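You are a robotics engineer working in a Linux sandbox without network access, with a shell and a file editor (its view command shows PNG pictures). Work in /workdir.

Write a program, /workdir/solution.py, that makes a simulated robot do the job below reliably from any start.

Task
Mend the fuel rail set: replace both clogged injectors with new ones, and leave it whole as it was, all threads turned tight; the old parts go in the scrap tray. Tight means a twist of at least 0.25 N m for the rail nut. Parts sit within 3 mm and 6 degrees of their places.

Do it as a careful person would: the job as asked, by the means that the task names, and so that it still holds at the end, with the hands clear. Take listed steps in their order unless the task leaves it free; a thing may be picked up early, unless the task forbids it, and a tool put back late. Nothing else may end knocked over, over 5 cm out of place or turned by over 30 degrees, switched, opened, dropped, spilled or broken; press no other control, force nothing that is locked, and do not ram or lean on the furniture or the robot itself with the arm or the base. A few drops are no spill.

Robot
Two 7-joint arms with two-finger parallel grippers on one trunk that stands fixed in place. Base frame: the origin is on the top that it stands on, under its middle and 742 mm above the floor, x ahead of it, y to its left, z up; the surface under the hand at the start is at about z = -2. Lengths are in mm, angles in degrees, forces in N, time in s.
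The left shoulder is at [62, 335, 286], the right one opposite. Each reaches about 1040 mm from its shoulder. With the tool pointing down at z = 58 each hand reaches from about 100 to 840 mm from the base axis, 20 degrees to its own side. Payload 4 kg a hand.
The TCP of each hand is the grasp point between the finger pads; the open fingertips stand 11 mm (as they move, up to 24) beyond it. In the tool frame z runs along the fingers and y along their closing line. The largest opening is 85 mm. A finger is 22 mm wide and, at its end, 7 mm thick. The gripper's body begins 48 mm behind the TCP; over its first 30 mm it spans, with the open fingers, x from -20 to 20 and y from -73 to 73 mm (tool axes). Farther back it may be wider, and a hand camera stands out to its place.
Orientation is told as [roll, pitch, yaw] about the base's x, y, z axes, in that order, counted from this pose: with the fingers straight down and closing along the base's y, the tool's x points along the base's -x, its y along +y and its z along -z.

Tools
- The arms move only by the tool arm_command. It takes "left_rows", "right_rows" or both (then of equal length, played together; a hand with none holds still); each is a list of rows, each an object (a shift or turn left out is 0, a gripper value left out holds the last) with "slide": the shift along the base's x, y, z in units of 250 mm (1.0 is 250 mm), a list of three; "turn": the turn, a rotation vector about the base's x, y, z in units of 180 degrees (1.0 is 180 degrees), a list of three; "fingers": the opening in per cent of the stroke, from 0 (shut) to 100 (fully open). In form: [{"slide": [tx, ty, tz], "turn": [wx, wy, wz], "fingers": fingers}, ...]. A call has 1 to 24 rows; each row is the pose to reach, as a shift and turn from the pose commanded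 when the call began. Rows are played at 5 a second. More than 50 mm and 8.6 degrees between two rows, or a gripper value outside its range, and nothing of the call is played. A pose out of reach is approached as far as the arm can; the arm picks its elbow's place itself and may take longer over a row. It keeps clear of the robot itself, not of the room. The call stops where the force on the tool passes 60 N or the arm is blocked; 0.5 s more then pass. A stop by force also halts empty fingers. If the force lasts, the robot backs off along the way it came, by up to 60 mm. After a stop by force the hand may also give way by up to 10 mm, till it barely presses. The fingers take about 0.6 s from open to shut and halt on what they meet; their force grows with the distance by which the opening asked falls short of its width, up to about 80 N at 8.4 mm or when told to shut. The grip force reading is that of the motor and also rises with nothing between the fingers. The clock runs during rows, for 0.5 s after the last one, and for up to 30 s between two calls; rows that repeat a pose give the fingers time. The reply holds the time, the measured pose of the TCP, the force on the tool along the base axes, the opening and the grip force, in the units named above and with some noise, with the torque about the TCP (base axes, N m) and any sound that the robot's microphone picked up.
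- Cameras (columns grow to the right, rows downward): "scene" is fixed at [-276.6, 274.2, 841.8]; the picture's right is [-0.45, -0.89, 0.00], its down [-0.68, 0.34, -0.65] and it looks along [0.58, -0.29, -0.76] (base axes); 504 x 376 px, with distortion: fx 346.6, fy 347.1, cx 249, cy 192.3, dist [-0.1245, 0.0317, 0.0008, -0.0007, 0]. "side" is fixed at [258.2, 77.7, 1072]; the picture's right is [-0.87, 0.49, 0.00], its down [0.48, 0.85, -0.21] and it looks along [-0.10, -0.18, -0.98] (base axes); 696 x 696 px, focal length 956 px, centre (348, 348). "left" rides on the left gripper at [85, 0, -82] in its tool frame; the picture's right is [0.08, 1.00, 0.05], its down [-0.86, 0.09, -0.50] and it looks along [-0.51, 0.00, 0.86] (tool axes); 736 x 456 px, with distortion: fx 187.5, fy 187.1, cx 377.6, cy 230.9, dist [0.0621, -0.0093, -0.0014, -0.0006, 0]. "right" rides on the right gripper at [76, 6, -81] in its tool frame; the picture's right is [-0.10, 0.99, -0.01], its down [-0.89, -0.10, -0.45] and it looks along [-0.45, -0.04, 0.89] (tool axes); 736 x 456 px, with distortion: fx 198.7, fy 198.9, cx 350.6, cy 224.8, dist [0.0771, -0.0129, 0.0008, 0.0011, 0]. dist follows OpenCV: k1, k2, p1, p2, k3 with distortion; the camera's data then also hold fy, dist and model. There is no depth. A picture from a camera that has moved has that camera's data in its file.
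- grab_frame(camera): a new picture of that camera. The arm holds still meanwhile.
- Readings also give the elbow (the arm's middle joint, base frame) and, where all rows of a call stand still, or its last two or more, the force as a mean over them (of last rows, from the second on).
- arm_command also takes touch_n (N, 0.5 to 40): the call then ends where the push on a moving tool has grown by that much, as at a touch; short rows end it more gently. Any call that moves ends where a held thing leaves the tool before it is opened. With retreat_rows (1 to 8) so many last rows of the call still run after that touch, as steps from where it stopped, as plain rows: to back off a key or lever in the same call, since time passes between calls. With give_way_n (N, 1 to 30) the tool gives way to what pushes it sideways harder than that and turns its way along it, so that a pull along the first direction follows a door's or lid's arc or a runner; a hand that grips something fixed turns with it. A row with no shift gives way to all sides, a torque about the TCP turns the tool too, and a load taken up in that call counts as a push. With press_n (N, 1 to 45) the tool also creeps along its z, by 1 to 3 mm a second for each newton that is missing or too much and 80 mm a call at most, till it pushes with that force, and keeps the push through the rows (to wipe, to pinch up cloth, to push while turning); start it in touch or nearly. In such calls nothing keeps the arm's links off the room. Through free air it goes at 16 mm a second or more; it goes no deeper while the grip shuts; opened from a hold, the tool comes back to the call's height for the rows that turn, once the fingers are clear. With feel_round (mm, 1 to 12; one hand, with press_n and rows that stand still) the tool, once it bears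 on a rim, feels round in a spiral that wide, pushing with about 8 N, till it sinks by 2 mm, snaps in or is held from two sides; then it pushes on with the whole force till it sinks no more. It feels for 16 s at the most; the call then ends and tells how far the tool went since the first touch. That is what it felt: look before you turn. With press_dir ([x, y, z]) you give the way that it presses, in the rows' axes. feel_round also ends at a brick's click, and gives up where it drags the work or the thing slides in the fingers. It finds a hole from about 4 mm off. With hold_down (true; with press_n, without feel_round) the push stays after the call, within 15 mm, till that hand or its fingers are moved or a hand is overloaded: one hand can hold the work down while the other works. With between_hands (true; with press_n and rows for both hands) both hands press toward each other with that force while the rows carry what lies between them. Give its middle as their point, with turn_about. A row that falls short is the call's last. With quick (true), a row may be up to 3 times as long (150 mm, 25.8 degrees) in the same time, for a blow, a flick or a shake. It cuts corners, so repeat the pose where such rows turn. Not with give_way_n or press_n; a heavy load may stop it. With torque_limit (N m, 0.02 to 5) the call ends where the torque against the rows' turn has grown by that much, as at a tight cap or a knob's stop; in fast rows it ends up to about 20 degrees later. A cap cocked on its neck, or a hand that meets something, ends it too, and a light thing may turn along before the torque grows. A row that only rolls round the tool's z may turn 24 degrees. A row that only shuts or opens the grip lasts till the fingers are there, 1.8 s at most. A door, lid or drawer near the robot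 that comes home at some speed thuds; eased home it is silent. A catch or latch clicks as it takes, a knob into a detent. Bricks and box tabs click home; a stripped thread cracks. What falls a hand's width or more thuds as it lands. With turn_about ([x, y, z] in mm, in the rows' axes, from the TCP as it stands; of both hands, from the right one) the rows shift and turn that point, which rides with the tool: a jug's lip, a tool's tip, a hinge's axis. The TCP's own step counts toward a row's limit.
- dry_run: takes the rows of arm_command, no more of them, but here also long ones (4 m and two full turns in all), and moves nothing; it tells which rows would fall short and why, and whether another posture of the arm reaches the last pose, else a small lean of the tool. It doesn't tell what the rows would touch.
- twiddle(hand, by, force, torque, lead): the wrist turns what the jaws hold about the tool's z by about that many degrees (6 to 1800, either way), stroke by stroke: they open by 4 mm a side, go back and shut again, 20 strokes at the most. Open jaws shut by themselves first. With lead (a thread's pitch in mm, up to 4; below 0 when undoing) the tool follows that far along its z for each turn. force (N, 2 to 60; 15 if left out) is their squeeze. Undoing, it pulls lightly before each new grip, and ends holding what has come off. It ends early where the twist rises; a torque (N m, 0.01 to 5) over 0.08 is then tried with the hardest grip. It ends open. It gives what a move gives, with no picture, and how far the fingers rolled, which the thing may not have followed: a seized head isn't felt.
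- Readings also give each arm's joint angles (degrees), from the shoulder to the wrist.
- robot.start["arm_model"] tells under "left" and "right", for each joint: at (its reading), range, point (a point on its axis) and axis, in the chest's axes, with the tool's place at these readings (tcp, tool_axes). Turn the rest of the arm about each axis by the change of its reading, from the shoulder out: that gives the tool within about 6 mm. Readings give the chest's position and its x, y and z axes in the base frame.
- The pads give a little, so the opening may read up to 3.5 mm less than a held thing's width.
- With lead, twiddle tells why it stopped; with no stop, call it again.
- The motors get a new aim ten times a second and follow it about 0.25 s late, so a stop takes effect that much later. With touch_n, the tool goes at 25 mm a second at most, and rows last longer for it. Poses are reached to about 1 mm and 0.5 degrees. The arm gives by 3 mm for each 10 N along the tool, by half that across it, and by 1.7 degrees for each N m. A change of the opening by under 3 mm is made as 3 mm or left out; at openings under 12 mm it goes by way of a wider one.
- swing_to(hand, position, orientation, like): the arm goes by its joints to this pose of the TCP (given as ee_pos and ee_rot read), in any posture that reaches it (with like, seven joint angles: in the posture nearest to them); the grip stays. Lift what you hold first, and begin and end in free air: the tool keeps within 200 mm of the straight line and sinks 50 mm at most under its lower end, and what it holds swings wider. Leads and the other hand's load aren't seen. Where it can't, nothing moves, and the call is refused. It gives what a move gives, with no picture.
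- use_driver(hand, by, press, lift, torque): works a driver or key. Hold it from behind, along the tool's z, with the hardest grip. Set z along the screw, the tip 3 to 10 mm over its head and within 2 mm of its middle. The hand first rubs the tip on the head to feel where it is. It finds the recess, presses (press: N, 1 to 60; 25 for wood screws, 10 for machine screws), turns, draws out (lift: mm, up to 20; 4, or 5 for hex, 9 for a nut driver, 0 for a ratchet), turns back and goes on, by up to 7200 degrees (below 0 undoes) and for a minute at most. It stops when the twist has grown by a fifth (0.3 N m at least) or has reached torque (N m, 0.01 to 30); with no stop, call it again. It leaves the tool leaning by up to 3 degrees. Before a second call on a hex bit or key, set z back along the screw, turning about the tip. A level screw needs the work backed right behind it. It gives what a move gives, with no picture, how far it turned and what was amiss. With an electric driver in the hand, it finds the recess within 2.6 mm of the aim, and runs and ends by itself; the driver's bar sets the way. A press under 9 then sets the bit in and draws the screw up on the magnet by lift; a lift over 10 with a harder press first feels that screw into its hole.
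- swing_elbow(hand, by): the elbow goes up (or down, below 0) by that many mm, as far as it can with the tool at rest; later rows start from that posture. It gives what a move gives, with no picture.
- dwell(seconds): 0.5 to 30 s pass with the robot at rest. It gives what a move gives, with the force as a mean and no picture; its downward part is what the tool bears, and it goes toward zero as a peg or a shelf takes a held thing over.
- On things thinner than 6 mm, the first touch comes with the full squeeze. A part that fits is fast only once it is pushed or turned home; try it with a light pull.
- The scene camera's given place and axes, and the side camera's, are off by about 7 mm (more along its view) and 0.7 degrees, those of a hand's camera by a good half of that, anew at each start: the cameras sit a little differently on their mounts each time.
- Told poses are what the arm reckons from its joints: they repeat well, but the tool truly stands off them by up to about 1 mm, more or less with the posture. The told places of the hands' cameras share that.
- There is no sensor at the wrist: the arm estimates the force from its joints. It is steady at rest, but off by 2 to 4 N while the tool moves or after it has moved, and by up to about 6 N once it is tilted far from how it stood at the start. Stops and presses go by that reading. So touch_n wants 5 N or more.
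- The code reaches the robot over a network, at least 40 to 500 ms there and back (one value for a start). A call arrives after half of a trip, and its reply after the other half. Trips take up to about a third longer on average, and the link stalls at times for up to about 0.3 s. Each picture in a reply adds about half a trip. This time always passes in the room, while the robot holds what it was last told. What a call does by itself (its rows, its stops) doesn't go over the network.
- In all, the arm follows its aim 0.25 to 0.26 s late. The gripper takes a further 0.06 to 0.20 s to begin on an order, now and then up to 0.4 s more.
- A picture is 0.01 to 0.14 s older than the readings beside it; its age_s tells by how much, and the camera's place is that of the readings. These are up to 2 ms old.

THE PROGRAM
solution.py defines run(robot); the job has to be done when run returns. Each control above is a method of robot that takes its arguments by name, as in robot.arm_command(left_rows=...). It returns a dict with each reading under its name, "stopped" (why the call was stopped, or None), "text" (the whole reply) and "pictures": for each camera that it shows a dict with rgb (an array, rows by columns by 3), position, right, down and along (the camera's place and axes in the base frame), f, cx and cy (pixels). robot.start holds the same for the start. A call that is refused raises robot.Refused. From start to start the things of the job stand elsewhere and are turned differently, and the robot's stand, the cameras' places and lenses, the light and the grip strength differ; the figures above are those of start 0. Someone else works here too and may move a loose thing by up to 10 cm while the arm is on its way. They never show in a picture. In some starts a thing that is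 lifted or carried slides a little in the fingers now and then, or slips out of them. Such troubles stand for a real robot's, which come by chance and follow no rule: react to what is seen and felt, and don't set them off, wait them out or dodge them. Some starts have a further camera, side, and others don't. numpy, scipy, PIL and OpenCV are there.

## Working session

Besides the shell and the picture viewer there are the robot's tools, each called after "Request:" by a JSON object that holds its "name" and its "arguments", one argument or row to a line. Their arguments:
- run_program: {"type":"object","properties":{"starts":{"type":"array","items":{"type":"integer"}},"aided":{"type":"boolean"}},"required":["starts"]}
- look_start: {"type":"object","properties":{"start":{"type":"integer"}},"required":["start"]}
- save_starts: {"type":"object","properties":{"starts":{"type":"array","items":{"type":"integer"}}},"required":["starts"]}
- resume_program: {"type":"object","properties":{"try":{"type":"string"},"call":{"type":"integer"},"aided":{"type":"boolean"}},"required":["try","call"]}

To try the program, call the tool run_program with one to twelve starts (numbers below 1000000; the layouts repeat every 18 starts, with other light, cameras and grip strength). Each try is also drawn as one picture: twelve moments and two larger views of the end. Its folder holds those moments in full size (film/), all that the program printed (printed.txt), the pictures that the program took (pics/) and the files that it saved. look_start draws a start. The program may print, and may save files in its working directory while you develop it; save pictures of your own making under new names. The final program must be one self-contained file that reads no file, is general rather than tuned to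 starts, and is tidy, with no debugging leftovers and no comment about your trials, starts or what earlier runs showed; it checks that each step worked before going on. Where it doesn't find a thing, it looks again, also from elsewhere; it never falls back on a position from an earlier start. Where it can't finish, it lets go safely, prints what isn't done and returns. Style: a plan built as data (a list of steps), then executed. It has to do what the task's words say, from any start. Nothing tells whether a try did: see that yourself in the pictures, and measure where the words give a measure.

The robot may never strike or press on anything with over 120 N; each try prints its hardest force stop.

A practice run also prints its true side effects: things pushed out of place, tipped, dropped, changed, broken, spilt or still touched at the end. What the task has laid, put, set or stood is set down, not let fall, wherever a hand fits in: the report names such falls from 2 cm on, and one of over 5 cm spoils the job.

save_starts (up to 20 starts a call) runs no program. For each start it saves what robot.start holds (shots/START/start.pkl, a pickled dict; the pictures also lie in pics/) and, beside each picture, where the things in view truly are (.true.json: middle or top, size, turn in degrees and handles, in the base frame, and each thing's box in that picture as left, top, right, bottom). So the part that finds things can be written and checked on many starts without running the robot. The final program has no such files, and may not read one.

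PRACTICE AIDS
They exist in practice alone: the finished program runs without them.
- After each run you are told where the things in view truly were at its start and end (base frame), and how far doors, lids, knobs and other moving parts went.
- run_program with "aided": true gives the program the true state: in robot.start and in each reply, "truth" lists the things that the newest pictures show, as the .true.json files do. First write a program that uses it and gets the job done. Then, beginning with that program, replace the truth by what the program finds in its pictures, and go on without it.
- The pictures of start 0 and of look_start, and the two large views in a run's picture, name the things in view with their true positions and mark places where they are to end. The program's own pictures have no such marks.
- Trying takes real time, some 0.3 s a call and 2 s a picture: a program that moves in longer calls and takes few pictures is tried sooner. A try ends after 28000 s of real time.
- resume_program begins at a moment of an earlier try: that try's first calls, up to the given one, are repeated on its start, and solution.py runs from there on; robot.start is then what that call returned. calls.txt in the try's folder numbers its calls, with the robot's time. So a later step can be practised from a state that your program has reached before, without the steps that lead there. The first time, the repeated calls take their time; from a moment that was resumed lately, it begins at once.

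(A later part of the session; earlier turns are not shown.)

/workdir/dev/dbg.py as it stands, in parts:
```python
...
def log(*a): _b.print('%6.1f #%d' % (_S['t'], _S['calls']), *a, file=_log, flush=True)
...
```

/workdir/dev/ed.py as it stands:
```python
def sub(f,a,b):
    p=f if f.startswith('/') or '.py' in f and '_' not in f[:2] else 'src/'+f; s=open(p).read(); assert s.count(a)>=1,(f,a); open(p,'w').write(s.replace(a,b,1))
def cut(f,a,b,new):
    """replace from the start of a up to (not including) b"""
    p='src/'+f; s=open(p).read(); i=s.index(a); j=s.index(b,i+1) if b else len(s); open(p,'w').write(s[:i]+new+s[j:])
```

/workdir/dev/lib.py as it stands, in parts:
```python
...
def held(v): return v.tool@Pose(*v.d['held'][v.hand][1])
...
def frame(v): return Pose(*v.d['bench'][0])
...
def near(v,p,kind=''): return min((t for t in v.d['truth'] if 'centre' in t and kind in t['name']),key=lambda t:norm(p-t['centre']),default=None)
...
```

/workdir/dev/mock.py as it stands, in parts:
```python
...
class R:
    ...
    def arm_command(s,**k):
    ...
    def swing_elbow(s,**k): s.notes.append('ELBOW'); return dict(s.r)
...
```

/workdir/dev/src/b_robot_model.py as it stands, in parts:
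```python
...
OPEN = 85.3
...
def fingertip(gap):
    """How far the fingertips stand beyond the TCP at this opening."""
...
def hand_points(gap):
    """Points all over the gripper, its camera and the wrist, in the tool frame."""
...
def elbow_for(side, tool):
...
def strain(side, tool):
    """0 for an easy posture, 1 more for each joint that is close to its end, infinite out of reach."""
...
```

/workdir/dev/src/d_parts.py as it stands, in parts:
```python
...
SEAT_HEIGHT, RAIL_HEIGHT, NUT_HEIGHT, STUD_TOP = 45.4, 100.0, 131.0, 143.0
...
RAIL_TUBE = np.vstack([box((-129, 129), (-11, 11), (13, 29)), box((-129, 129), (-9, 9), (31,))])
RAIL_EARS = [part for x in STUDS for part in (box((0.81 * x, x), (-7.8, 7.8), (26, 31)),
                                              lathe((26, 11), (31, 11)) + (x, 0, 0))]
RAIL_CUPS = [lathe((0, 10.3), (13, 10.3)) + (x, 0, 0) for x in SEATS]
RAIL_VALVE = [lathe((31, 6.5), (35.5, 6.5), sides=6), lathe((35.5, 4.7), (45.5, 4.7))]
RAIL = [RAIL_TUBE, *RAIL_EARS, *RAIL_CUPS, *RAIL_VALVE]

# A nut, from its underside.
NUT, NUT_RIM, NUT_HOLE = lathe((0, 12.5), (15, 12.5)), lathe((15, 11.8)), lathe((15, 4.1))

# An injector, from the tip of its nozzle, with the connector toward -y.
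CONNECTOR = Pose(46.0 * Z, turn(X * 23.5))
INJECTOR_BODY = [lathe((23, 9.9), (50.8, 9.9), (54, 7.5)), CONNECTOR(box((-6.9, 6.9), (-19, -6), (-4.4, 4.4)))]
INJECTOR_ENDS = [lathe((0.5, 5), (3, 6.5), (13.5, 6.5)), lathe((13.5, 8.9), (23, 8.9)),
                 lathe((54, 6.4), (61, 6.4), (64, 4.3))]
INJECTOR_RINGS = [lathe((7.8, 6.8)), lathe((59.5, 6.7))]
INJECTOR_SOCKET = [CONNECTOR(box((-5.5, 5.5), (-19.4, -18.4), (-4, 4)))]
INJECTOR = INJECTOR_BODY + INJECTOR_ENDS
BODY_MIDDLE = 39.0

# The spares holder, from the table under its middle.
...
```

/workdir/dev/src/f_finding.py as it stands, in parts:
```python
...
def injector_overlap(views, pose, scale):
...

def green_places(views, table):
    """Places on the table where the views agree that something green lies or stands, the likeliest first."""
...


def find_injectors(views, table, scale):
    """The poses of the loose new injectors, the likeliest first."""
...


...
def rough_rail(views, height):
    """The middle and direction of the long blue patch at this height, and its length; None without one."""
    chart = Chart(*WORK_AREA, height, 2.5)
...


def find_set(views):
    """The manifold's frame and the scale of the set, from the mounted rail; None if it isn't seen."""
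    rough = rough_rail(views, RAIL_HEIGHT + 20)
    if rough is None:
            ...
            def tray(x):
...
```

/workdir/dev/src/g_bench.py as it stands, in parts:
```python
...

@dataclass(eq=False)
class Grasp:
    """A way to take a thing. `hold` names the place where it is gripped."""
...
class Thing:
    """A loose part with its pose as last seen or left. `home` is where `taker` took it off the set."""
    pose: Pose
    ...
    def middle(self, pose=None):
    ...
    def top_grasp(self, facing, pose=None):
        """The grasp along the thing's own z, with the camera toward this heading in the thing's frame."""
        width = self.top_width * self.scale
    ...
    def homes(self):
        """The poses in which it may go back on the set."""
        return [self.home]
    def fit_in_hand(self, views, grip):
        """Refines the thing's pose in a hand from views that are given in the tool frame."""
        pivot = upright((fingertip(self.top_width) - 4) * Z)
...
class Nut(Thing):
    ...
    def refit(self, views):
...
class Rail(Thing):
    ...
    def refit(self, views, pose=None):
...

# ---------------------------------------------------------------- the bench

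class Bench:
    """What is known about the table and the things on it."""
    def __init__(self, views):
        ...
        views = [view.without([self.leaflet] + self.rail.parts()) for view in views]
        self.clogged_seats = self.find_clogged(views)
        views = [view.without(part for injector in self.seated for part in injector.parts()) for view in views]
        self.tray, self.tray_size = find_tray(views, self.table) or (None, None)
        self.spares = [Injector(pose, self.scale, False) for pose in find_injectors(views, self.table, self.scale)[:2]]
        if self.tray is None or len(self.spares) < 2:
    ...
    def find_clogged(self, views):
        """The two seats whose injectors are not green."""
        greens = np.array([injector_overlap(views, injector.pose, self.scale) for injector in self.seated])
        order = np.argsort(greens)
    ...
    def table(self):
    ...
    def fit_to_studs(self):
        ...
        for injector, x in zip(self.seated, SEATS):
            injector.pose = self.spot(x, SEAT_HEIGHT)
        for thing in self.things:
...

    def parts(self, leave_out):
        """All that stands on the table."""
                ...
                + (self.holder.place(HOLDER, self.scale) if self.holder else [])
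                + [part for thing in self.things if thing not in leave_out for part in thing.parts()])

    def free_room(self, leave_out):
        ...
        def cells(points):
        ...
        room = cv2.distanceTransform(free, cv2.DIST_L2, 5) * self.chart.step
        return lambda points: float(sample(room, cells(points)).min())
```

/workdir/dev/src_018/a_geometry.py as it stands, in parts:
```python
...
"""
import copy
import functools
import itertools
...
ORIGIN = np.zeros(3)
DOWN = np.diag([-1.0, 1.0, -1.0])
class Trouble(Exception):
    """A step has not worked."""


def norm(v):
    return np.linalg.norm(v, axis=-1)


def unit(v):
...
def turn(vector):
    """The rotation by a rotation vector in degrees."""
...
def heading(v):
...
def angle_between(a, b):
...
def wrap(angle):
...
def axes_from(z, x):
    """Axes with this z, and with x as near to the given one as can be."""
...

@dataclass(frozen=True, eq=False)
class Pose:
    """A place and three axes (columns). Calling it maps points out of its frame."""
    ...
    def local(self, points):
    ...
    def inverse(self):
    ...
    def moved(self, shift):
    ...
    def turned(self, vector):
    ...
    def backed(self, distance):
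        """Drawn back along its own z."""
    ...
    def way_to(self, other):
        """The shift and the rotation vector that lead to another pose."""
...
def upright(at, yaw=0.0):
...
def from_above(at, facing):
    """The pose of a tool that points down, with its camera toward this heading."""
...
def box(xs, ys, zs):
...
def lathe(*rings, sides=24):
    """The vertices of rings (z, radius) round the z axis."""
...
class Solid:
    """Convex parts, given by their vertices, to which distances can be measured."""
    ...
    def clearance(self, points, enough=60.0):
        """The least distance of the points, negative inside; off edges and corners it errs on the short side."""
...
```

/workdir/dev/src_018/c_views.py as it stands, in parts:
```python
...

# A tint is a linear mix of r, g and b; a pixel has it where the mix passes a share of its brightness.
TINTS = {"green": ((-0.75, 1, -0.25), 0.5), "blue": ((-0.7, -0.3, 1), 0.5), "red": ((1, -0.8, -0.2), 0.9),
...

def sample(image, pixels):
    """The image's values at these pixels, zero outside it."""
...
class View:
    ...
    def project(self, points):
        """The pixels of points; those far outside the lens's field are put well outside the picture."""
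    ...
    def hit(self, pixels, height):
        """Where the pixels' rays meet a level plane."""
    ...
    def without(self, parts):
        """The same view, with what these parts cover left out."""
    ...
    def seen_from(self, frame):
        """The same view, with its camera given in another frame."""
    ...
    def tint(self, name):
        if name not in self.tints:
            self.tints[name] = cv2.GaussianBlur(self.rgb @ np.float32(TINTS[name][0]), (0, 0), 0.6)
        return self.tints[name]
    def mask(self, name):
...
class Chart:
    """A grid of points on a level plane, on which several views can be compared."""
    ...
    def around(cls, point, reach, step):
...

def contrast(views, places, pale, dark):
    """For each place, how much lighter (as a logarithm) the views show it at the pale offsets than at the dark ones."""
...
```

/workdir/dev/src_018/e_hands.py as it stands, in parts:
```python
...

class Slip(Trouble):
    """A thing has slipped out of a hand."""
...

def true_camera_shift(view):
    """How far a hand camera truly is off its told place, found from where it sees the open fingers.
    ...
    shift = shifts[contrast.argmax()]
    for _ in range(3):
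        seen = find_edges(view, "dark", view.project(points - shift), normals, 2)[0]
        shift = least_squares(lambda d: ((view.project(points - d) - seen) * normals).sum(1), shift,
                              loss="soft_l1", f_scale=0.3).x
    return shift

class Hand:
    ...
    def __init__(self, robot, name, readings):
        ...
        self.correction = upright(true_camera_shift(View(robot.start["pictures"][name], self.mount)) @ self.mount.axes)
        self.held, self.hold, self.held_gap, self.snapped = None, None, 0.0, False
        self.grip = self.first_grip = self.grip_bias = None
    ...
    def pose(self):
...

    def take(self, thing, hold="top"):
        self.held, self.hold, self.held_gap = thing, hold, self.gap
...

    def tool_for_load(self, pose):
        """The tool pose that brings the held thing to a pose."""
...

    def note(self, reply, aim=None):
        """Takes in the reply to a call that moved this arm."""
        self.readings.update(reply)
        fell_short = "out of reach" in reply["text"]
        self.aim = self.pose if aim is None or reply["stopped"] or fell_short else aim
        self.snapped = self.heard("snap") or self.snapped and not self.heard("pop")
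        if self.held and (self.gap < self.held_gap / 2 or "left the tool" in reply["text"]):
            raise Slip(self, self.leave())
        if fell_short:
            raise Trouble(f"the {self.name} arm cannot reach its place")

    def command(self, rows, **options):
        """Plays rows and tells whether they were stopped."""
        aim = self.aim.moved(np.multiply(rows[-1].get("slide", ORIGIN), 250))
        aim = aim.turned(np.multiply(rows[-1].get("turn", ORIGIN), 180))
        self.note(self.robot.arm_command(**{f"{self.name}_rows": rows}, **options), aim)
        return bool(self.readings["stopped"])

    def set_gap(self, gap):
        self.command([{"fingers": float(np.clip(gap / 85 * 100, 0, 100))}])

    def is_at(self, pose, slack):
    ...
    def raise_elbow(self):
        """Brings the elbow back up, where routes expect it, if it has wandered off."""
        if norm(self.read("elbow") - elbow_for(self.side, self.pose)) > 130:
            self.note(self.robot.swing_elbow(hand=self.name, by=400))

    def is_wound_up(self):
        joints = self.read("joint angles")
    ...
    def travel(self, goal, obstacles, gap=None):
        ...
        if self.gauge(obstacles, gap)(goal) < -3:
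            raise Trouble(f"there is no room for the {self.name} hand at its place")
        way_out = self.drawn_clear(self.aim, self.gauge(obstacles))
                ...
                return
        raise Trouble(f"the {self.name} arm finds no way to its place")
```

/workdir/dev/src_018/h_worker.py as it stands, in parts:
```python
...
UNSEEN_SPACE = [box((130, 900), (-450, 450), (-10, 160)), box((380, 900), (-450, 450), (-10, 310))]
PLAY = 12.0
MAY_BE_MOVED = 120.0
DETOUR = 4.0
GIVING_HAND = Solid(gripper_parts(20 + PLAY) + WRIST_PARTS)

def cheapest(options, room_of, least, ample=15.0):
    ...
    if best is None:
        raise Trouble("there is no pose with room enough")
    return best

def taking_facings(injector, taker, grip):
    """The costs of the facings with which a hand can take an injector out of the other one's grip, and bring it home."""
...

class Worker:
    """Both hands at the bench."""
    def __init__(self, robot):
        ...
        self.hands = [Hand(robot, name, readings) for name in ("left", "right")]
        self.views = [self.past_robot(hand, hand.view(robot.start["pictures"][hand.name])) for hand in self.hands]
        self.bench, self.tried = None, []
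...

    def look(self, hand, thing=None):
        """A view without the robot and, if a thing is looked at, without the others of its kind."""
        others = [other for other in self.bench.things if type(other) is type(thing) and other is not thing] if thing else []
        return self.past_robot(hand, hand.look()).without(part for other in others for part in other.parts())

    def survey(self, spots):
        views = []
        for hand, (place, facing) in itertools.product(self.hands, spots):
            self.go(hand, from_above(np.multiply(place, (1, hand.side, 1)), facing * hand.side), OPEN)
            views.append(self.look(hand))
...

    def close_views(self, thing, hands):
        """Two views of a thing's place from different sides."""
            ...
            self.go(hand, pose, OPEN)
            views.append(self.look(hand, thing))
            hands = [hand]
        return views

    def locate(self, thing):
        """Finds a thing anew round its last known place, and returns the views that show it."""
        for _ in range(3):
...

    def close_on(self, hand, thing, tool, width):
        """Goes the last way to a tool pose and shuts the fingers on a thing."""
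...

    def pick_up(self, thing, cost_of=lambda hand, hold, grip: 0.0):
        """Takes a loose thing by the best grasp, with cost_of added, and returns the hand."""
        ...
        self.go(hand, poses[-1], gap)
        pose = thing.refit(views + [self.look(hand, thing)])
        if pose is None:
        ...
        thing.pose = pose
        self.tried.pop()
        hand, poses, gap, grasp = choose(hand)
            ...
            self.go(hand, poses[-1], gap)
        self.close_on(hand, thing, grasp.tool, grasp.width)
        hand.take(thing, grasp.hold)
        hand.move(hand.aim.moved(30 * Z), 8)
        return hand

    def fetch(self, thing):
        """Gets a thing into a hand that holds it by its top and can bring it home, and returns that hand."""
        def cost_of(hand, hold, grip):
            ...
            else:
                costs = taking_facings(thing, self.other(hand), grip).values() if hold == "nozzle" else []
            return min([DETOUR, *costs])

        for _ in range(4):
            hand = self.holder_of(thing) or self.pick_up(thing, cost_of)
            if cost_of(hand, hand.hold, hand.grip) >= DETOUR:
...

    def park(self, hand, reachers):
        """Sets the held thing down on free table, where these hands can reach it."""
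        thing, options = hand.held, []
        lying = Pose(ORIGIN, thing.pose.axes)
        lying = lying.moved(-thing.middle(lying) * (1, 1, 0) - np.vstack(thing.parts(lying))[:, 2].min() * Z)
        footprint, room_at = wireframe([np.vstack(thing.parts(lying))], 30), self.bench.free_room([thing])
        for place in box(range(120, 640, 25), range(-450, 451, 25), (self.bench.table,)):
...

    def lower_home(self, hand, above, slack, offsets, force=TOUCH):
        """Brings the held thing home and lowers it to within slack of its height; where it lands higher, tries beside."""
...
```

```bash
cd /workdir/dev; python3 - <<'E'
from ed import *
# ---- geometry / views / parts
sub('a_geometry.py','import copy\n','import contextlib\nimport copy\n')
sub('a_geometry.py','''    """A step has not worked."""
''','''    """A step has not worked."""


class NoRoom(Trouble):
    """No arm can get to a place; nothing has been touched."""
''')
sub('a_geometry.py','''@dataclass(frozen=True, eq=False)
class Pose:''','''def tilted(axes, tilt):
    """The axes turned the shortest way until their z is at this angle to the vertical."""
    return turn(unit(np.cross(axes[:, 2], Z)) * (angle_between(axes[:, 2], Z) - tilt)) @ axes


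@dataclass(frozen=True, eq=False)
class Pose:''')
cut('c_views.py','# A tint is','def sample','''# A tint is the least of some linear mixes of r, g and b; a pixel has it where it passes a share of its brightness.
TINTS = {"green": ([(-0.75, 1, -0.25)], 0.5), "blue": ([(-0.7, -0.3, 1)], 0.5), "red": ([(1, -0.8, -0.2)], 0.9),
         "brown": ([(0, 1.3, -1.3), (1, -1, 0), (-0.7, 2, 0)], 0.2),
         "dark": ([(-1 / 3, -1 / 3, -1 / 3)], 0.0), "light": ([(1 / 3, 1 / 3, 1 / 3)], 0.0)}


''')
sub('c_views.py','cv2.GaussianBlur(self.rgb @ np.float32(TINTS[name][0]), (0, 0), 0.6)','cv2.GaussianBlur((self.rgb @ np.float32(TINTS[name][0]).T).min(2), (0, 0), 0.6)')
sub('c_views.py','''def contrast(views''','''def crossing(sightings):
    """The point nearest to the rays of sightings (view, point); if they leave it open, it keeps the first one's height."""
    weights, target = 0.002 * np.outer(Z, Z), 0.002 * sightings[0][1][2] * Z
    for view, point in sightings:
        ray = unit(point - view.camera.at)
        across = np.eye(3) - np.outer(ray, ray)
        weights, target = weights + across, target + across @ point
    return np.linalg.solve(weights, target)


def contrast(views''')
cut('d_parts.py','# A nut,','# An injector','''# A nut, from the boss on its underside. Its faces are told by their edges, and by rings (z, radius) that lie
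# in the hole, on the face, inside the rim and outside it.
NUT = lathe((0, 8.7), (3.5, 12.5), (15, 12.5))
NUT_EDGES = {1: [("any", lathe((15, 11.8))), ("dark", lathe((15, 4.1)))],
             -1: [("any", lathe((3.5, 12))), ("any", lathe((0, 8.7))), ("dark", lathe((0, 4.1)))]}
NUT_RINGS = {1: lathe((15, 2.5), (15, 8), (15, 10), (15, 14), sides=16),
             -1: lathe((0, 2.5), (0, 6.7), (3.5, 10.5), (3.5, 14.5), sides=16)}

''')
# ---- hands
cut('e_hands.py','class Slip','def true_camera_shift','')
sub('e_hands.py','self.held, self.hold, self.held_gap, self.snapped = None, None, 0.0, False','self.held, self.grasp, self.held_gap, self.snapped = None, None, 0.0, False')
cut('e_hands.py','    def take(self','    def tool_for_load','''    def take(self, thing, grasp):
        """Notes that the fingers have shut on a thing, which brings it to their middle."""
        self.held, self.grasp, self.held_gap = thing, grasp, self.gap
        self.grip = (grasp.tool.inverse() @ thing.pose).moved(grasp.tool.local(self.pose.at) * (-1, 0, -1))
        if grasp.hold == "top":
            self.know_grip(self.grip, self.look())

    def see_grip(self, view):
        return self.held.fit_in_hand([view.seen_from(self.pose)], self.first_grip)

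    def know_grip(self, grip, view):
        """Takes a measure of the grip, and notes by how much the hand's own view is off it."""
        self.grip = self.first_grip = grip
        self.grip_bias = self.see_grip(view).inverse() @ grip

    def check_grip(self):
        """Looks whether a thing that is held by its top has slid in the fingers."""
        if self.grasp.hold == "top":
            self.grip = self.see_grip(self.look()) @ self.grip_bias

''')
cut('e_hands.py','    def note(self','    def set_gap','''    def note(self, reply, aim=None):
        """Takes in the reply to a call that moved this arm."""
        self.readings.update(reply)
        self.aim = self.pose if aim is None or reply["stopped"] else aim
        self.snapped = self.heard("snap") or self.snapped and not self.heard("pop")
        if self.held and self.gap < self.held_gap / 2:
            thing = self.leave()
            thing.lost = True
            raise Trouble(f"the {thing.name} slipped out of the {self.name} hand")

    def command(self, rows, **options):
        """Plays rows and tells whether they were stopped."""
        aim = self.aim.moved(np.multiply(rows[-1].get("slide", ORIGIN), 250))
        aim = aim.turned(np.multiply(rows[-1].get("turn", ORIGIN), 180))
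        self.note(self.robot.arm_command(**{f"{self.name}_rows": rows}, **options), aim)
        if "out of reach" in self.readings["text"] and not self.is_at(aim, 3):
            self.aim = self.pose
            raise Trouble(f"the {self.name} arm cannot reach its place")
        return bool(self.readings["stopped"])

''')
cut('e_hands.py','        if norm(self.read("elbow") - elbow_for','    def is_wound_up','''        for _ in range(3):
            if norm(self.read("elbow") - elbow_for(self.side, self.pose)) > 130:
                self.note(self.robot.swing_elbow(hand=self.name, by=400))

''')
sub('e_hands.py','raise Trouble(f"there is no room for','raise NoRoom(f"there is no room for')
sub('e_hands.py','raise Trouble(f"the {self.name} arm finds no way','raise NoRoom(f"the {self.name} arm finds no way')
E
grep -n "aim = self.pose" src/e_hands.py; grep -h "out of reach" ../runs/01[78]*/log.txt | grep -v raise_elbow | cut -c1-250 | head; cat mock_extra.py
```

```text
39:        self.aim = self.pose
141:        self.aim = self.pose if aim is None or reply["stopped"] else aim
154:            self.aim = self.pose
190:            self.aim = self.pose
 613.5 #295    L follow<move<settle [281.2  71.5 137.1] [-0.6 -1.9 11.8] g 14.1 F [0 2 0] q [175 -53  89 123  60  72  54] left hand out of reach, approached as far as the arm can: row 1 (row 1: joint 1 at its end (1 is at the should
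 620.0 #300    L shift<feel<lower_into [280.2  73.  134.9] [-0.2 -1.8 11.8] g 14.1 F [0 0 1] q [175 -52  91 124  59  70  55] left hand out of reach, approached as far as the arm can: row 2 (row 2: joint 1 at its end (1 is at the should
 623.7 #303    L follow<move<settle [277.7  73.5 136.6] [-0.2 -1.8 11.3] g 14.1 F [0 0 1] q [175 -51  92 124  58  69  56] left hand out of reach, approached as far as the arm can: row 1 (row 1: joint 1 at its end (1 is at the should
 628.0 #306    L shift<feel<lower_into [278.8  72.2 136.6] [-0.2 -1.7 11.8] g 14.1 F [0 0 0] q [176 -48  95 124  56  66  58] left hand out of reach, approached as far as the arm can: row 2 (row 2: joint 1 at its end (1 is at the should
 636.4 #312    L shift<feel<lower_into [283.   72.6 134.2] [-0.2 -2.  11.8] g 14.1 F [1 1 3] q [176 -49  94 123  58  67  58] left hand out of reach, approached as far as the arm can: row 4 (row 4: joint 1 at its end (1 is at the should stopped in row
 644.1 #318    L shift<feel<lower_into [276.6  74.6 136.3] [-0.1 -1.5 11.3] g 14.1 F [ 1  1 -2] q [175 -47  95 124  55  65  60] left hand out of reach, approached as far as the arm can: row 1 (row 1: joint 1 at its end (1 is at the should
 651.6 #324    L follow<move<settle [281.4  72.3 136.5] [-0.1 -1.6 11.8] g 14.1 F [ 0 -1  1] q [175 -50  92 123  58  69  57] left hand out of reach, approached as far as the arm can: row 1 (row 1: joint 1 at its end (1 is at the should
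 653.3 #325    L shift<feel<lower_into [282.8  70.8 134.2] [-0.4 -1.6 12. ] g 14.1 F [1 1 3] q [175 -49  94 123  57  66  58] left hand out of reach, approached as far as the arm can: row 4 (row 4: joint 1 at its end (1 is at the should stopped in row
 658.1 #329    L follow<move<settle [281.   73.5 136.7] [-0.4 -2.  11.5] g 14.1 F [ 1  2 -2] q [175 -47  95 124  56  65  59] left hand out of reach, approached as far as the arm can: row 1 (row 1: joint 1 at its end (1 is at the should
 660.8 #331    L shift<feel<lower_into [281.7  73.6 134.9] [ 0.1 -2.1 12. ] g 14.1 F [1 2 0] q [176 -49  94 123  57  67  58] left hand out of reach, approached as far as the arm can: row 2 (row 2: joint 1 at its end (1 is at the should

_se=Hand.search
def search(s,*a):
    t=time.time(); r=_se(s,*a); G['r'].notes.append('S%s/%.0fs'%(r and len(r),time.time()-t)); return r
Hand.search=search
```

```bash
cd /workdir/dev; python3 - <<'E'
from ed import *
sub('e_hands.py',' and not self.is_at(aim, 3):',':')
sub('e_hands.py','if self.held and self.gap < self.held_gap / 2:','if self.held and (self.gap < self.held_gap / 2 or "left the tool" in reply["text"]):')
f=open('src/f_finding.py').read(); g=open('src/g_bench.py').read()
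finders=f[f.index('def find_set'):]
green=f[f.index('def green_places'):f.index('def find_injectors')]
bench=g[g.index('class Bench'):]
open('src/g_bench.py','w').write('# ---------------------------------------------------------------- the bench\n\n'+finders+'\n\n'+green+'''def find_spares(views, table, scale):
    """The loose new injectors, the likeliest first."""
    spares = []
    for place in green_places(views, table)[:5]:
        patch = place + box((-8, 0, 8), (-8, 0, 8), (0,))
        showing = [view for view in views if sample(view.mask("green"), view.project(patch)).mean() > 0.15]
        spare = Injector(upright(place), scale, mounted=False)
        spare.pose, match = spare.find(showing, place, 30, table)
        if match > FAINT_MATCH and all(norm(spare.middle() - other.middle()) > 18 for other in spares):
            spares.append(spare)
    return spares


'''+bench)
import os; os.remove('src/f_finding.py')
E
cat > src/f_things.py <<'E'
# ---------------------------------------------------------------- the loose things

WORK_AREA = (-80, 760), (-680, 680)
FAINT_MATCH, GOOD_MATCH = 0.3, 0.55
FIXED = 1e-3


@dataclass(eq=False)
class Grasp:
    """A way to take a thing, and the tilt with which it is set down again.

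    Held by its "top" a thing can be mounted, by its "side" handed over; if the hold is "awkward", only set down.
    """
    tool: Pose
    width: float
    hold: str = "top"
    cost: float = 0.0
    tilt: float = 0.0


@dataclass(eq=False)
class Thing:
    """A loose part with its pose as last seen or left. `home` is where `taker` took it off the set."""
    pose: Pose
    scale: float
    mounted: bool = True
    lost: bool = False
    home: Pose = None
    taker: Hand = None

    slides, sure_outlines = (FIXED, 3, FIXED, FIXED), 2

    def parts(self, pose=None):
        return (pose or self.pose).place(self.shape, self.scale)

    def middle(self, pose=None):
        return (pose or self.pose)(self.middle_height * self.scale * Z)

    def centred(self, middle, axes):
        """The pose with these axes in which its middle is at a point."""
        return Pose(middle, axes).backed(self.middle_height * self.scale)

    def nudged(self, pose, change):
        """A pose shifted and turned about the thing's middle, in its own axes."""
        pose = Pose(self.middle(pose), pose.axes).nudged(change)
        return self.centred(pose.at, pose.axes)

    def top_grasp(self, facing, pose=None):
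        """The grasp along the thing's own z, with the camera toward this heading in the thing's frame."""
        width = self.top_width * self.scale
        return Grasp((pose or self.pose) @ from_above((self.tip_height * self.scale + fingertip(width)) * Z, facing), width)

    def grasps(self, table):
        return [self.top_grasp(facing) for facing in self.facings] if self.pose.axes[2, 2] > 0.7 else self.lying_grasps(table)

    def homes(self):
        """The poses in which it may go back on the set."""
        return [self.home]

    def find(self, views, near, reach, table):
        """The pose round a place in which it matches the views best, and how well, from 0 to 1."""
        fits = [(pose, match) for pose, match in self.fits(views, near, reach, table) if -8 < self.middle(pose)[2] - table < 175]
        return max(fits, key=lambda fit: fit[1], default=(self.pose, 0.0))

    def seen_at(self, pose):
        """Takes a sighting, unless it only confirms where a hand has left the thing, which is known more exactly."""
        if self.lost or norm(np.vstack(self.parts(pose)) - np.vstack(self.parts())).max() > self.sight_error:
            self.pose, self.lost = pose, False

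    def fit_in_hand(self, views, grip):
        """Refines the thing's pose in a hand from views that are given in the tool frame."""
        pivot = upright((fingertip(self.top_width) - 4) * Z)
        spreads, count = (self.slides, self.sure_outlines) if len(views) == 1 else ((2, 2, 5, self.slides[3]), None)

        def slid(x):
            return pivot.nudged((x[0], 0, x[1], 0, x[2], 0)) @ pivot.inverse() @ grip @ upright(ORIGIN, x[3])

        fits = []
        for start in ((0, sunk, 0, 0, 0) for sunk in (0, 3.5, 7)):
            x, shares = align(views, lambda x: self.outlines(slid(x + start).moved(x[4] * Y))[:count], (*spreads, 0.3))
            fits.append((shares.mean() - start[1] / 200, x + start))
        return slid(max(fits, key=lambda fit: fit[0])[1])


def nut_outlines(pose, scale, faces=(1,)):
    body = [pose(NUT * scale)] if faces != (1,) else []
    return [(tint, [pose(edge * scale)], body) for face in faces for tint, edge in NUT_EDGES[face]]


def dark_spots(view):
    """The pixels in the middle of small dark spots, the darkest first."""
    light = np.log(view.tint("light") + 10)
    depth = np.max([cv2.GaussianBlur(light, (0, 0), 2 * size) - cv2.GaussianBlur(light, (0, 0), size)
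                    for size in (1, 1.8, 3.2, 5)], axis=0)
    peaks = (depth == cv2.dilate(depth, np.ones((9, 9)))) & (depth > 0.08) & (view.clear > 0)
    return np.argwhere(peaks)[np.argsort(-depth[peaks]), ::-1]


class Nut(Thing):
    name, shape, facings = "nut", [NUT], dict.fromkeys(range(0, 360, 20), 0)
    middle_height, tip_height, top_width, sight_error = 7.5, 2.5, 24.6, 3.5

    def homes(self):
        return [upright(self.home.at, yaw) for yaw in self.facings]

    def outlines(self, pose):
        return nut_outlines(pose, self.scale)

    def likeness(self, views, middles, axes):
        """For each place, how much the views show a nut there: a dark hole in an even face with a sharp rim."""
        total = np.zeros(len(middles))
        for view, (side, rings) in itertools.product(views, NUT_RINGS.items()):
            facing = unit(view.camera.at - middles) @ axes[:, 2] * side > 0.25
            pixels = view.project(middles[facing, None] + self.centred(ORIGIN, axes)(rings * self.scale))
            hole, face, inner, outer = np.split(np.log(sample(view.tint("light"), pixels) + 10), 4, axis=1)
            rim, depth = np.minimum(abs(inner - outer), 0.5).mean(1), np.minimum(np.median(face, axis=1) - hole.mean(1), 0.6)
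            total[facing] += (rim + depth - 2 * face.std(1)).clip(0) * (sample(view.clear, pixels) > 0.99).all(1)
        return total

    def fit(self, views, pose):
        sights = [unit(view.camera.at - pose.at) @ pose.axes[:, 2] for view in views]
        faces = tuple(side for side in NUT_EDGES if max(np.multiply(sights, side)) > 0.25) or (1,)
        spreads = (2, 2, 2, 10 if abs(pose.axes[2, 2]) < 0.5 else FIXED)

        def placed(x):
            return self.centred(self.middle(pose) + x[:3], turn(Z * x[3]) @ pose.axes)

        x, shares = align(views, lambda x: nut_outlines(placed(x), self.scale, faces), spreads, (4, 3, 2.5, 2.5))
        return placed(x), shares.mean()

    def fits(self, views, near, reach, table):
        """Fits at the likeliest places: upright close by, or on either face or on its edge wherever a hole may be seen."""
        def behind_spots(heights):
            places = np.vstack([view.hit(spots, table + height) for view, spots in zip(views, holes) if len(spots)
                                for height in heights] + [near])
            return places[norm((places - near)[:, :2]) <= reach]

        holes, half = [dark_spots(view)[:150] for view in views], self.middle_height * self.scale
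        flat, upended = behind_spots(np.arange(9, 170, 2.5)) - half * Z, behind_spots((8, 10, 12, 14, 16))
        close_by = near + box(np.arange(-9, 10), np.arange(-9, 10), np.arange(-10, 11, 2))
        trials = [(close_by, np.eye(3)), (flat, np.eye(3)), (flat, DOWN)]
        trials += [(upended + side * half * axes[:, 2], axes) for side in (-1, 1)
                   for axes in (turn(Z * yaw) @ turn(Y * 90) for yaw in range(0, 360, 15))]
        guesses = []
        for middles, axes in trials:
            likeness = self.likeness(views, middles, axes)
            for _ in range(2):
                middle = middles[likeness.argmax()]
                guesses.append((likeness.max(), self.centred(middle, axes)))
                likeness[norm(middles - middle) < 20] = 0
        return [self.fit(views, pose) for likeness, pose in sorted(guesses, key=lambda guess: -guess[0])[:8] if likeness > 0.2]

    def lying_grasps(self, table):
        """Across it with a leaning tool, which then leans the other way to roll it toward upright."""
        axis, width = self.pose.axes[:, 2], self.top_width * self.scale
        tilt = angle_between(axis, Z)
        lean, ways = (30, [heading(axis)]) if tilt < 135 else (40, range(0, 360, 30))
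        grasps = []
        for way, facing in itertools.product(ways, (0, 180)):
            tool = from_above(self.middle(), way + facing).turned(turn(Z * way) @ Y * lean).backed(fingertip(width) - 6)
            grasps.append(Grasp(above_table(tool, width, table), width, "awkward", facing / 180, tilt - 2 * lean))
        return grasps


def rail_outlines(pose, scale, covers=()):
    valve = pose.place(RAIL_VALVE, scale)
    return [("blue", pose.place([RAIL_TUBE, *RAIL_EARS, *RAIL_CUPS], scale), [*valve, *covers]), ("any", valve, [])]


def blue_streak(views, height, shortest):
    """The middle and direction of the long blue patch at this height, and its length; None without one."""
    chart = Chart(*WORK_AREA, height, 2.5)
    blue = cv2.dilate(np.uint8(chart.votes(views, lambda view: view.mask("blue")) > 0.55), np.ones((7, 7)))
    for pose, (length, width) in map(rectangle, chart.patches(blue, 16 * shortest)):
        if length > shortest and width < max(70, length / 4.5):
            return pose, length
    return None


class Rail(Thing):
    name, shape, facings = "rail", RAIL, {0: 0, 180: 0}
    middle_height, tip_height, top_width, sight_error = 22.0, 8.0, 22.0, 5.0

    def outlines(self, pose):
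        return rail_outlines(pose, self.scale)

    def overlap(self, views, pose):
        return overlap(views, *self.outlines(pose)[0])

    def fit(self, views, pose):
        """Where it comes out nearly level, on its cups or on its side, it is fitted as level."""
        def refined(pose, turns, *reaches):
            x, shares = align(views, lambda x: self.outlines(self.nudged(pose, x)), (8, 5, 5, *turns), *reaches)
            return self.nudged(pose, x), shares

        pose, shares = refined(pose, (10, 3, 3), (12, 8, 6, 4, 3, 2.5))
        upward = np.round(pose.axes[2] * 0.6)
        if upward.any() and abs(pose.axes[2, 0]) < 0.04 and angle_between(pose.axes[2], upward) < 12:
            level = self.centred(self.middle(pose), turn(np.degrees(np.cross(pose.axes @ upward, Z))) @ pose.axes)
            pose, shares = refined(level, FIXED + 2 * abs(upward))
        return pose, 0.6 * self.overlap(views, pose) + shares @ (0.3, 0.1)

    def fits(self, views, near, reach, table):
        """Fits from where it was, and from the ends of the blue streak in each view and in all of them together."""
        way, sightings = self.pose.axes[:, 0], []
        for view, streak in ((view, blue_streak([view], near[2], 140)) for view in views):
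            if streak:
                pose, length = streak
                way = pose.axes[:, 0] * np.copysign(1, pose.axes[:, 0] @ way)
                sightings.append([(view, pose.at + end * way * length / 2) for end in (-1, 1)])
        guesses = []
        for group in [[ends] for ends in sightings] + [sightings] * (len(sightings) > 1):
            first, last = map(crossing, zip(*group))
            along, spare = unit(last - first), norm(last - first) / 2 - 178 * self.scale
            guesses += [self.centred((first + last) / 2 + shift * along, axes_from(along, Z)[:, (2, 0, 1)] @ turn(X * roll))
                        for roll in range(0, 360, 90) for shift in (-spare, 0, spare)]
        guesses.sort(key=lambda pose: -self.overlap(views, pose))
        likeliest = max((self.fit(views, pose) for pose in [self.pose] + guesses[:3]), key=lambda fit: fit[1])
        return [likeliest] + [self.fit(views, self.nudged(likeliest[0], (0, 0, 0, roll, 0, 0))) for roll in (90, 180, 270)]

    def lying_grasps(self, table):
        """Across the tube, between two cups or over one, so that its middle stays free for the other hand."""
        down = self.pose.axes[:, 1] * np.copysign(1, -self.pose.axes[2, 1])
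        grasps = []
        for (x, low, cost), end, facing in itertools.product(((36, 0, 0), (72, 13, 0.5)), (-1, 1), (-1, 1)):
            width = (31 - low) * self.scale
            tool = Pose(self.pose(np.array([end * x, 0, (31 + low) / 2]) * self.scale), axes_from(down, self.pose.axes[:, 0] * facing))
            grasps.append(Grasp(above_table(tool.backed(fingertip(width) - 8), width, table), width, "side", cost, 90))
        return grasps


@dataclass(eq=False)
class Injector(Thing):
    tint: str = "green"

    name, shape, facings = "injector", INJECTOR, {facing: (wrap(facing + 90) / 60) ** 2 for facing in range(0, 360, 15)}
    middle_height, tip_height, top_width, sight_error = 39.0, 55.0, 12.8, 0.0
    slides, sure_outlines = (FIXED, 3, 5, 10), 1

    def outlines(self, pose):
        body, ends = pose.place(INJECTOR_BODY, self.scale), pose.place(INJECTOR_ENDS, self.scale)
        return [(self.tint, body, ends + pose.place(INJECTOR_SOCKET, self.scale)), ("any", ends, body),
                ("line", pose.place(INJECTOR_RINGS, self.scale), body + ends)]

    def overlap(self, views, pose=None):
        return overlap(views, *self.outlines(pose or self.pose)[0])

    def fit(self, views, pose):
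        x, shares = align(views, lambda x: self.outlines(self.nudged(pose, x)), (4, 4, 4, 5, 5, 20))
        pose = self.nudged(pose, x)
        return pose, 0.6 * self.overlap(views, pose) + shares @ (0.2, 0.1, 0.1)

    def best_fits(self, views, guesses, count):
        """Fits from so many of the likeliest guesses that differ clearly."""
        different = []
        for guess in sorted(guesses, key=lambda pose: -self.overlap(views, pose)):
            if len(different) < count and all(norm(guess.way_to(other)[1]) > 35 for other in different):
                different.append(guess)
        return [self.fit(views, guess) for guess in different]

    def rolled_fits(self, views, pose):
        return self.best_fits(views, [pose @ upright(ORIGIN, roll) for roll in range(0, 360, 15)], 2)

    def fits(self, views, near, reach, table):
        """Fits at the nearest patch of its colour, whichever way it lies or stands there."""
        chart, sightings = Chart.around(near, reach + 30, 1.5), []
        for view in views:
            patches = chart.patches(chart.votes([view], lambda view: view.mask(self.tint)) > 0.5, 150, 2500)
            middles = [patch.mean(0) for patch in patches if norm(patch.mean(0) - near) < reach]
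            sightings += [(view, middle) for middle in sorted(middles, key=lambda middle: norm(middle - near))[:1]]
        if not sightings:
            return []
        middle, rests = crossing(sightings), [turn(Y * 90) @ turn(Z * roll) for roll in (10, 170, 270)] + [np.eye(3)]
        fits = self.best_fits(views, [self.centred(middle + 2 * axes[:, 1], axes)
                                      for axes in (turn(Z * yaw) @ rest for yaw in range(0, 360, 15) for rest in rests)], 4)
        likeliest = max(fits, key=lambda fit: fit[1])[0]
        return fits + [fit for end_for_end in (0, 180)
                       for fit in self.rolled_fits(views, self.nudged(likeliest, (0, 0, 0, 0, end_for_end, 0)))]

    def lying_grasps(self, table):
        """Across the nozzle end or, where that is cramped, elsewhere."""
        axis = self.pose.axes[:, 2]
        across, grasps = unit(np.cross(axis, Z)), []
        for (hold, height, width, closing, cost), pitch, lean, facing in itertools.product(
                [("side", 12, 17.8, across, 0), ("side", 17.5, 19.8, across, 0.7),
                 ("awkward", 62, 12.8, across, 0.5), ("awkward", 32, 63.5, axis, 0.5)],
                (0, -13, 13, -26, 26, -39, 39), (0, -9, 9), (-1, 1)):
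            down = np.cross(axis, across)
            along = np.cross(closing, down)
            axes = turn(along * lean) @ turn(closing * pitch) @ axes_from(down, along * facing)
            spot, width = self.pose((height + 0.12 * pitch * (closing is across)) * self.scale * Z), width * self.scale
            tool = above_table(Pose(spot, axes).backed(fingertip(width) - 8), width, table)
            grasps.append(Grasp(tool, width, hold, cost + (pitch / 30) ** 2 + (lean / 8) ** 2, 90))
        return grasps
E
python3 - <<'E'
from ed import *
sub('f_things.py','''@dataclass(eq=False)
class Thing:''','''def above_table(tool, width, table):
    """A tool pose, drawn back as far as the opened fingertips need to clear the table."""
    lowest = tool(box((-11, 11), (-width / 2 - 13, width / 2 + 13), (fingertip(width),)))[:, 2].min()
    return tool.backed(max(0, table + 1.5 - lowest) / max(-tool.axes[2, 2], 0.1))


@dataclass(eq=False)
class Thing:''')
sub('d_parts.py','BODY_MIDDLE = 39.0\n','')
sub('g_bench.py','rough = rough_rail(views, RAIL_HEIGHT + 20)','rough = blue_streak(views, RAIL_HEIGHT + 20, 250)')
sub('g_bench.py','[Injector(pose, self.scale, False) for pose in find_injectors(views, self.table, self.scale)[:2]]','find_spares(views, self.table, self.scale)[:2]')
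sub('g_bench.py','[injector_overlap(views, injector.pose, self.scale) for','[injector.overlap(views) for')
sub('g_bench.py','if thing not in leave_out for part','if thing not in leave_out and not thing.lost for part')
sub('g_bench.py','return lambda points: float(sample(room, cells(points)).min())','return lambda points: sample(room, cells(points))')
sub('g_bench.py','''    def parts(self, leave_out):''','''    def is_in_tray(self, thing):
        return (abs(self.tray.local(thing.middle())) < self.tray_size).all()

    def parts(self, leave_out):''')
E
```

```text
(no output)
```

```bash
cd /workdir/dev; python3 - <<'E'
from ed import *
H='h_worker.py'
sub('g_bench.py','''        self.clogged_seats = self.find_clogged(views)
''','''        self.clogged_seats = self.find_clogged(views)
        for seat in self.clogged_seats:
            self.seated[seat].tint = "brown"
''')
sub('g_bench.py','injector.pose = self.spot(x, SEAT_HEIGHT)','injector.pose = injector.home = self.spot(x, SEAT_HEIGHT)')
cut(H,'PLAY = 12.0','GIVING_HAND','''CLOSE_LOOKS, FAR_LOOKS = (75, 120, 170, 230), (210, 270, 330)
MEETING_PLACES = [(280, 0, 290), (330, 0, 380), (230, 0, 330), (400, 0, 450),
                  (150, 0, 330), (170, 0, 270), (160, 70, 310), (160, -70, 310)]
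PLAY = 12.0
DETOUR = 5.0
''')
sub(H,'raise Trouble("there is no pose','raise NoRoom("there is no pose')
cut(H,'def taking_facings','class Worker','''def taking_facings(thing, taker, grip):
    """The costs of the facings with which a hand can take a thing out of the other one's grip, and bring it home."""
    return {facing: cost + strain(taker.side, thing.top_grasp(facing, thing.home).tool) for facing, cost in thing.facings.items()
            if GIVING_HAND.clearance(thing.top_grasp(facing, grip).tool(hand_points(OPEN / 2)), 12) >= 12}


''')
sub(H,'self.views = [self.past_robot','self.first_views = [self.past_robot')
cut(H,'    def look(self','    def survey','''    def look(self, hand, thing=None):
        """A view without the robot and, if a thing is looked for, without what could be taken for it."""
        view = self.past_robot(hand, hand.look())
        if thing is None:
            return view
        others = [other for other in self.bench.things if other.name == thing.name and other is not thing]
        return view.without(part for other in others for part in other.parts())

''')
cut(H,'    def close_views','    def close_on','''    def look_at(self, place, distances, hands, thing=None, count=2):
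        """Views of a place from different sides."""
        views, blockers = [], Solid(self.surroundings(thing))
        poses = [(distance / 100 + norm(tilt) / 25, from_above(place, facing).turned(tilt).backed(distance))
                 for facing in range(0, 360, 30) for distance in distances
                 for tilt in [ORIGIN] + [25 * turn(Z * way) @ X for way in range(0, 360, 90)]]
        for _ in range(count):
            options = []
            for hand, (cost, pose) in itertools.product(hands, poses):
                eye = pose(hand.mount.at)
                if all(angle_between(eye - place, view.camera.at - place) > 28 for view in views):
                    cost += 3 * (blockers.clearance(np.linspace(place + 12 * Z, eye, 30)) < 2)
                    cost += hand.reach_to(place) / 600 + norm(hand.aim.way_to(pose)[1]) / 500
                    options.append((cost, hand, [pose], hand.gap if hand.held else OPEN))
            hand, (pose,), gap = self.choose(options, least=10, ample=45)
            self.go(hand, pose, gap)
            views.append(self.look(hand, thing))
            hands = [hand]
        return views

    def locate(self, thing):
        """Finds a thing anew, round its last known place or else all over the table, and returns views that show it."""
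        table = self.bench.table
        below = np.array([*thing.middle()[:2], table + 12])
        spots = sorted(box((160, 440), (-450, -150, 150, 450), below[2:]), key=lambda spot: norm(spot - below))
        for place, distances in [(thing.middle(), CLOSE_LOOKS)] * (not thing.lost) + [(spot, FAR_LOOKS) for spot in (below, *spots)]:
            with contextlib.suppress(NoRoom):
                for _ in range(3):
                    views = self.look_at(place, distances, self.hands, thing)
                    pose, match = thing.find(views, place, distances[0] + 50, table)
                    if match < FAINT_MATCH:
                        break
                    if match > GOOD_MATCH and distances == CLOSE_LOOKS and norm(thing.middle(pose) - place) < 35:
                        thing.seen_at(pose)
                        return views
                    place, distances = thing.middle(pose), CLOSE_LOOKS
        raise Trouble(f"the {thing.name} is nowhere to be seen")

''')
cut(H,'    def close_on','    def pick_up','''    def close_on(self, hand, thing, grasp):
        """Goes the last way to a grasp and shuts the fingers."""
        hand.settle(grasp.tool.backed(20))
        if hand.feel(grasp.tool.at - hand.aim.at):
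            if norm(hand.pose.at - grasp.tool.at) > 4:
                raise Trouble(f"the fingers met something on their way to the {thing.name}")
            hand.settle(hand.pose.backed(1.5))
        hand.set_gap(0)
        if not -3.5 < hand.gap - grasp.width < 8:
            raise Trouble(f"the fingers did not shut on the {thing.name}")

    def lift(self, hand, thing, grasp, distance=30):
        """Draws a gripped thing straight up."""
        hand.take(thing, grasp)
        if thing.mounted:
            thing.mounted, thing.taker, thing.home = False, hand, thing.home or hand.pose @ hand.grip
        goal = hand.aim.moved(distance * Z)
        hand.shift(distance * Z, 2)
        if not hand.is_at(goal, 5):
            hand.shift((hand.pose.at - hand.aim.at) * Z)
            thing.mounted = norm(hand.leave().pose.at - thing.home.at) < 10
            raise Trouble(f"the {thing.name} does not come up")

''')
cut(H,'        pose = thing.refit(views + [self.look','        self.tried.pop()','''        views.append(self.look(hand, thing))
        pose, match = thing.fit(views, thing.pose)
        if min(match, thing.fit(views[-1:], pose)[1]) < FAINT_MATCH:
            raise Trouble(f"the {thing.name} is no longer where it was")
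        thing.seen_at(pose)
''')
cut(H,'        self.close_on(hand, thing, grasp.tool, grasp.width)','    def fetch','''        self.close_on(hand, thing, grasp)
        self.lift(hand, thing, grasp)
        return hand

''')
sub(H,'if hold == "nozzle" else','if hold == "side" else')
cut(H,'        for _ in range(4):\n            hand = self.holder_of','            else:\n                return hand','''        for _ in range(6):
            hand = self.holder_of(thing) or self.pick_up(thing, cost_of)
            if cost_of(hand, hand.grasp.hold, hand.grip) >= DETOUR:
                self.park(hand, [thing.taker] if thing.taker else self.hands)
            elif hand.grasp.hold == "side":
                return self.hand_over(hand, self.other(hand))
''')
cut(H,'    def park','    def lower_home','''    def park(self, hand, reachers):
        """Sets the held thing down on free table where these hands can reach it, by a short way over bare table if it can."""
        thing, options = hand.held, []
        lying = thing.centred(ORIGIN, tilted(thing.pose.axes, hand.grasp.tilt) if hand.grasp.tilt <= 90 else
                              turn(hand.grasp.tool.axes[:, 1] * 0) @ thing.pose.axes)
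''')
E
grep -n "def park" -A8 src/h_worker.py
```

```text
225:    def park(self, hand, reachers):
226-        """Sets the held thing down on free table where these hands can reach it, by a short way over bare table if it can."""
227-        thing, options = hand.held, []
228-        lying = thing.centred(ORIGIN, tilted(thing.pose.axes, hand.grasp.tilt) if hand.grasp.tilt <= 90 else
229-                              turn(hand.grasp.tool.axes[:, 1] * 0) @ thing.pose.axes)
230-    def lower_home(self, hand, above, slack, offsets, force=TOUCH):
231-        """Brings the held thing home and lowers it to within slack of its height; where it lands higher, tries beside."""
232-        thing, options = hand.held, []
233-        for home in thing.homes():
```

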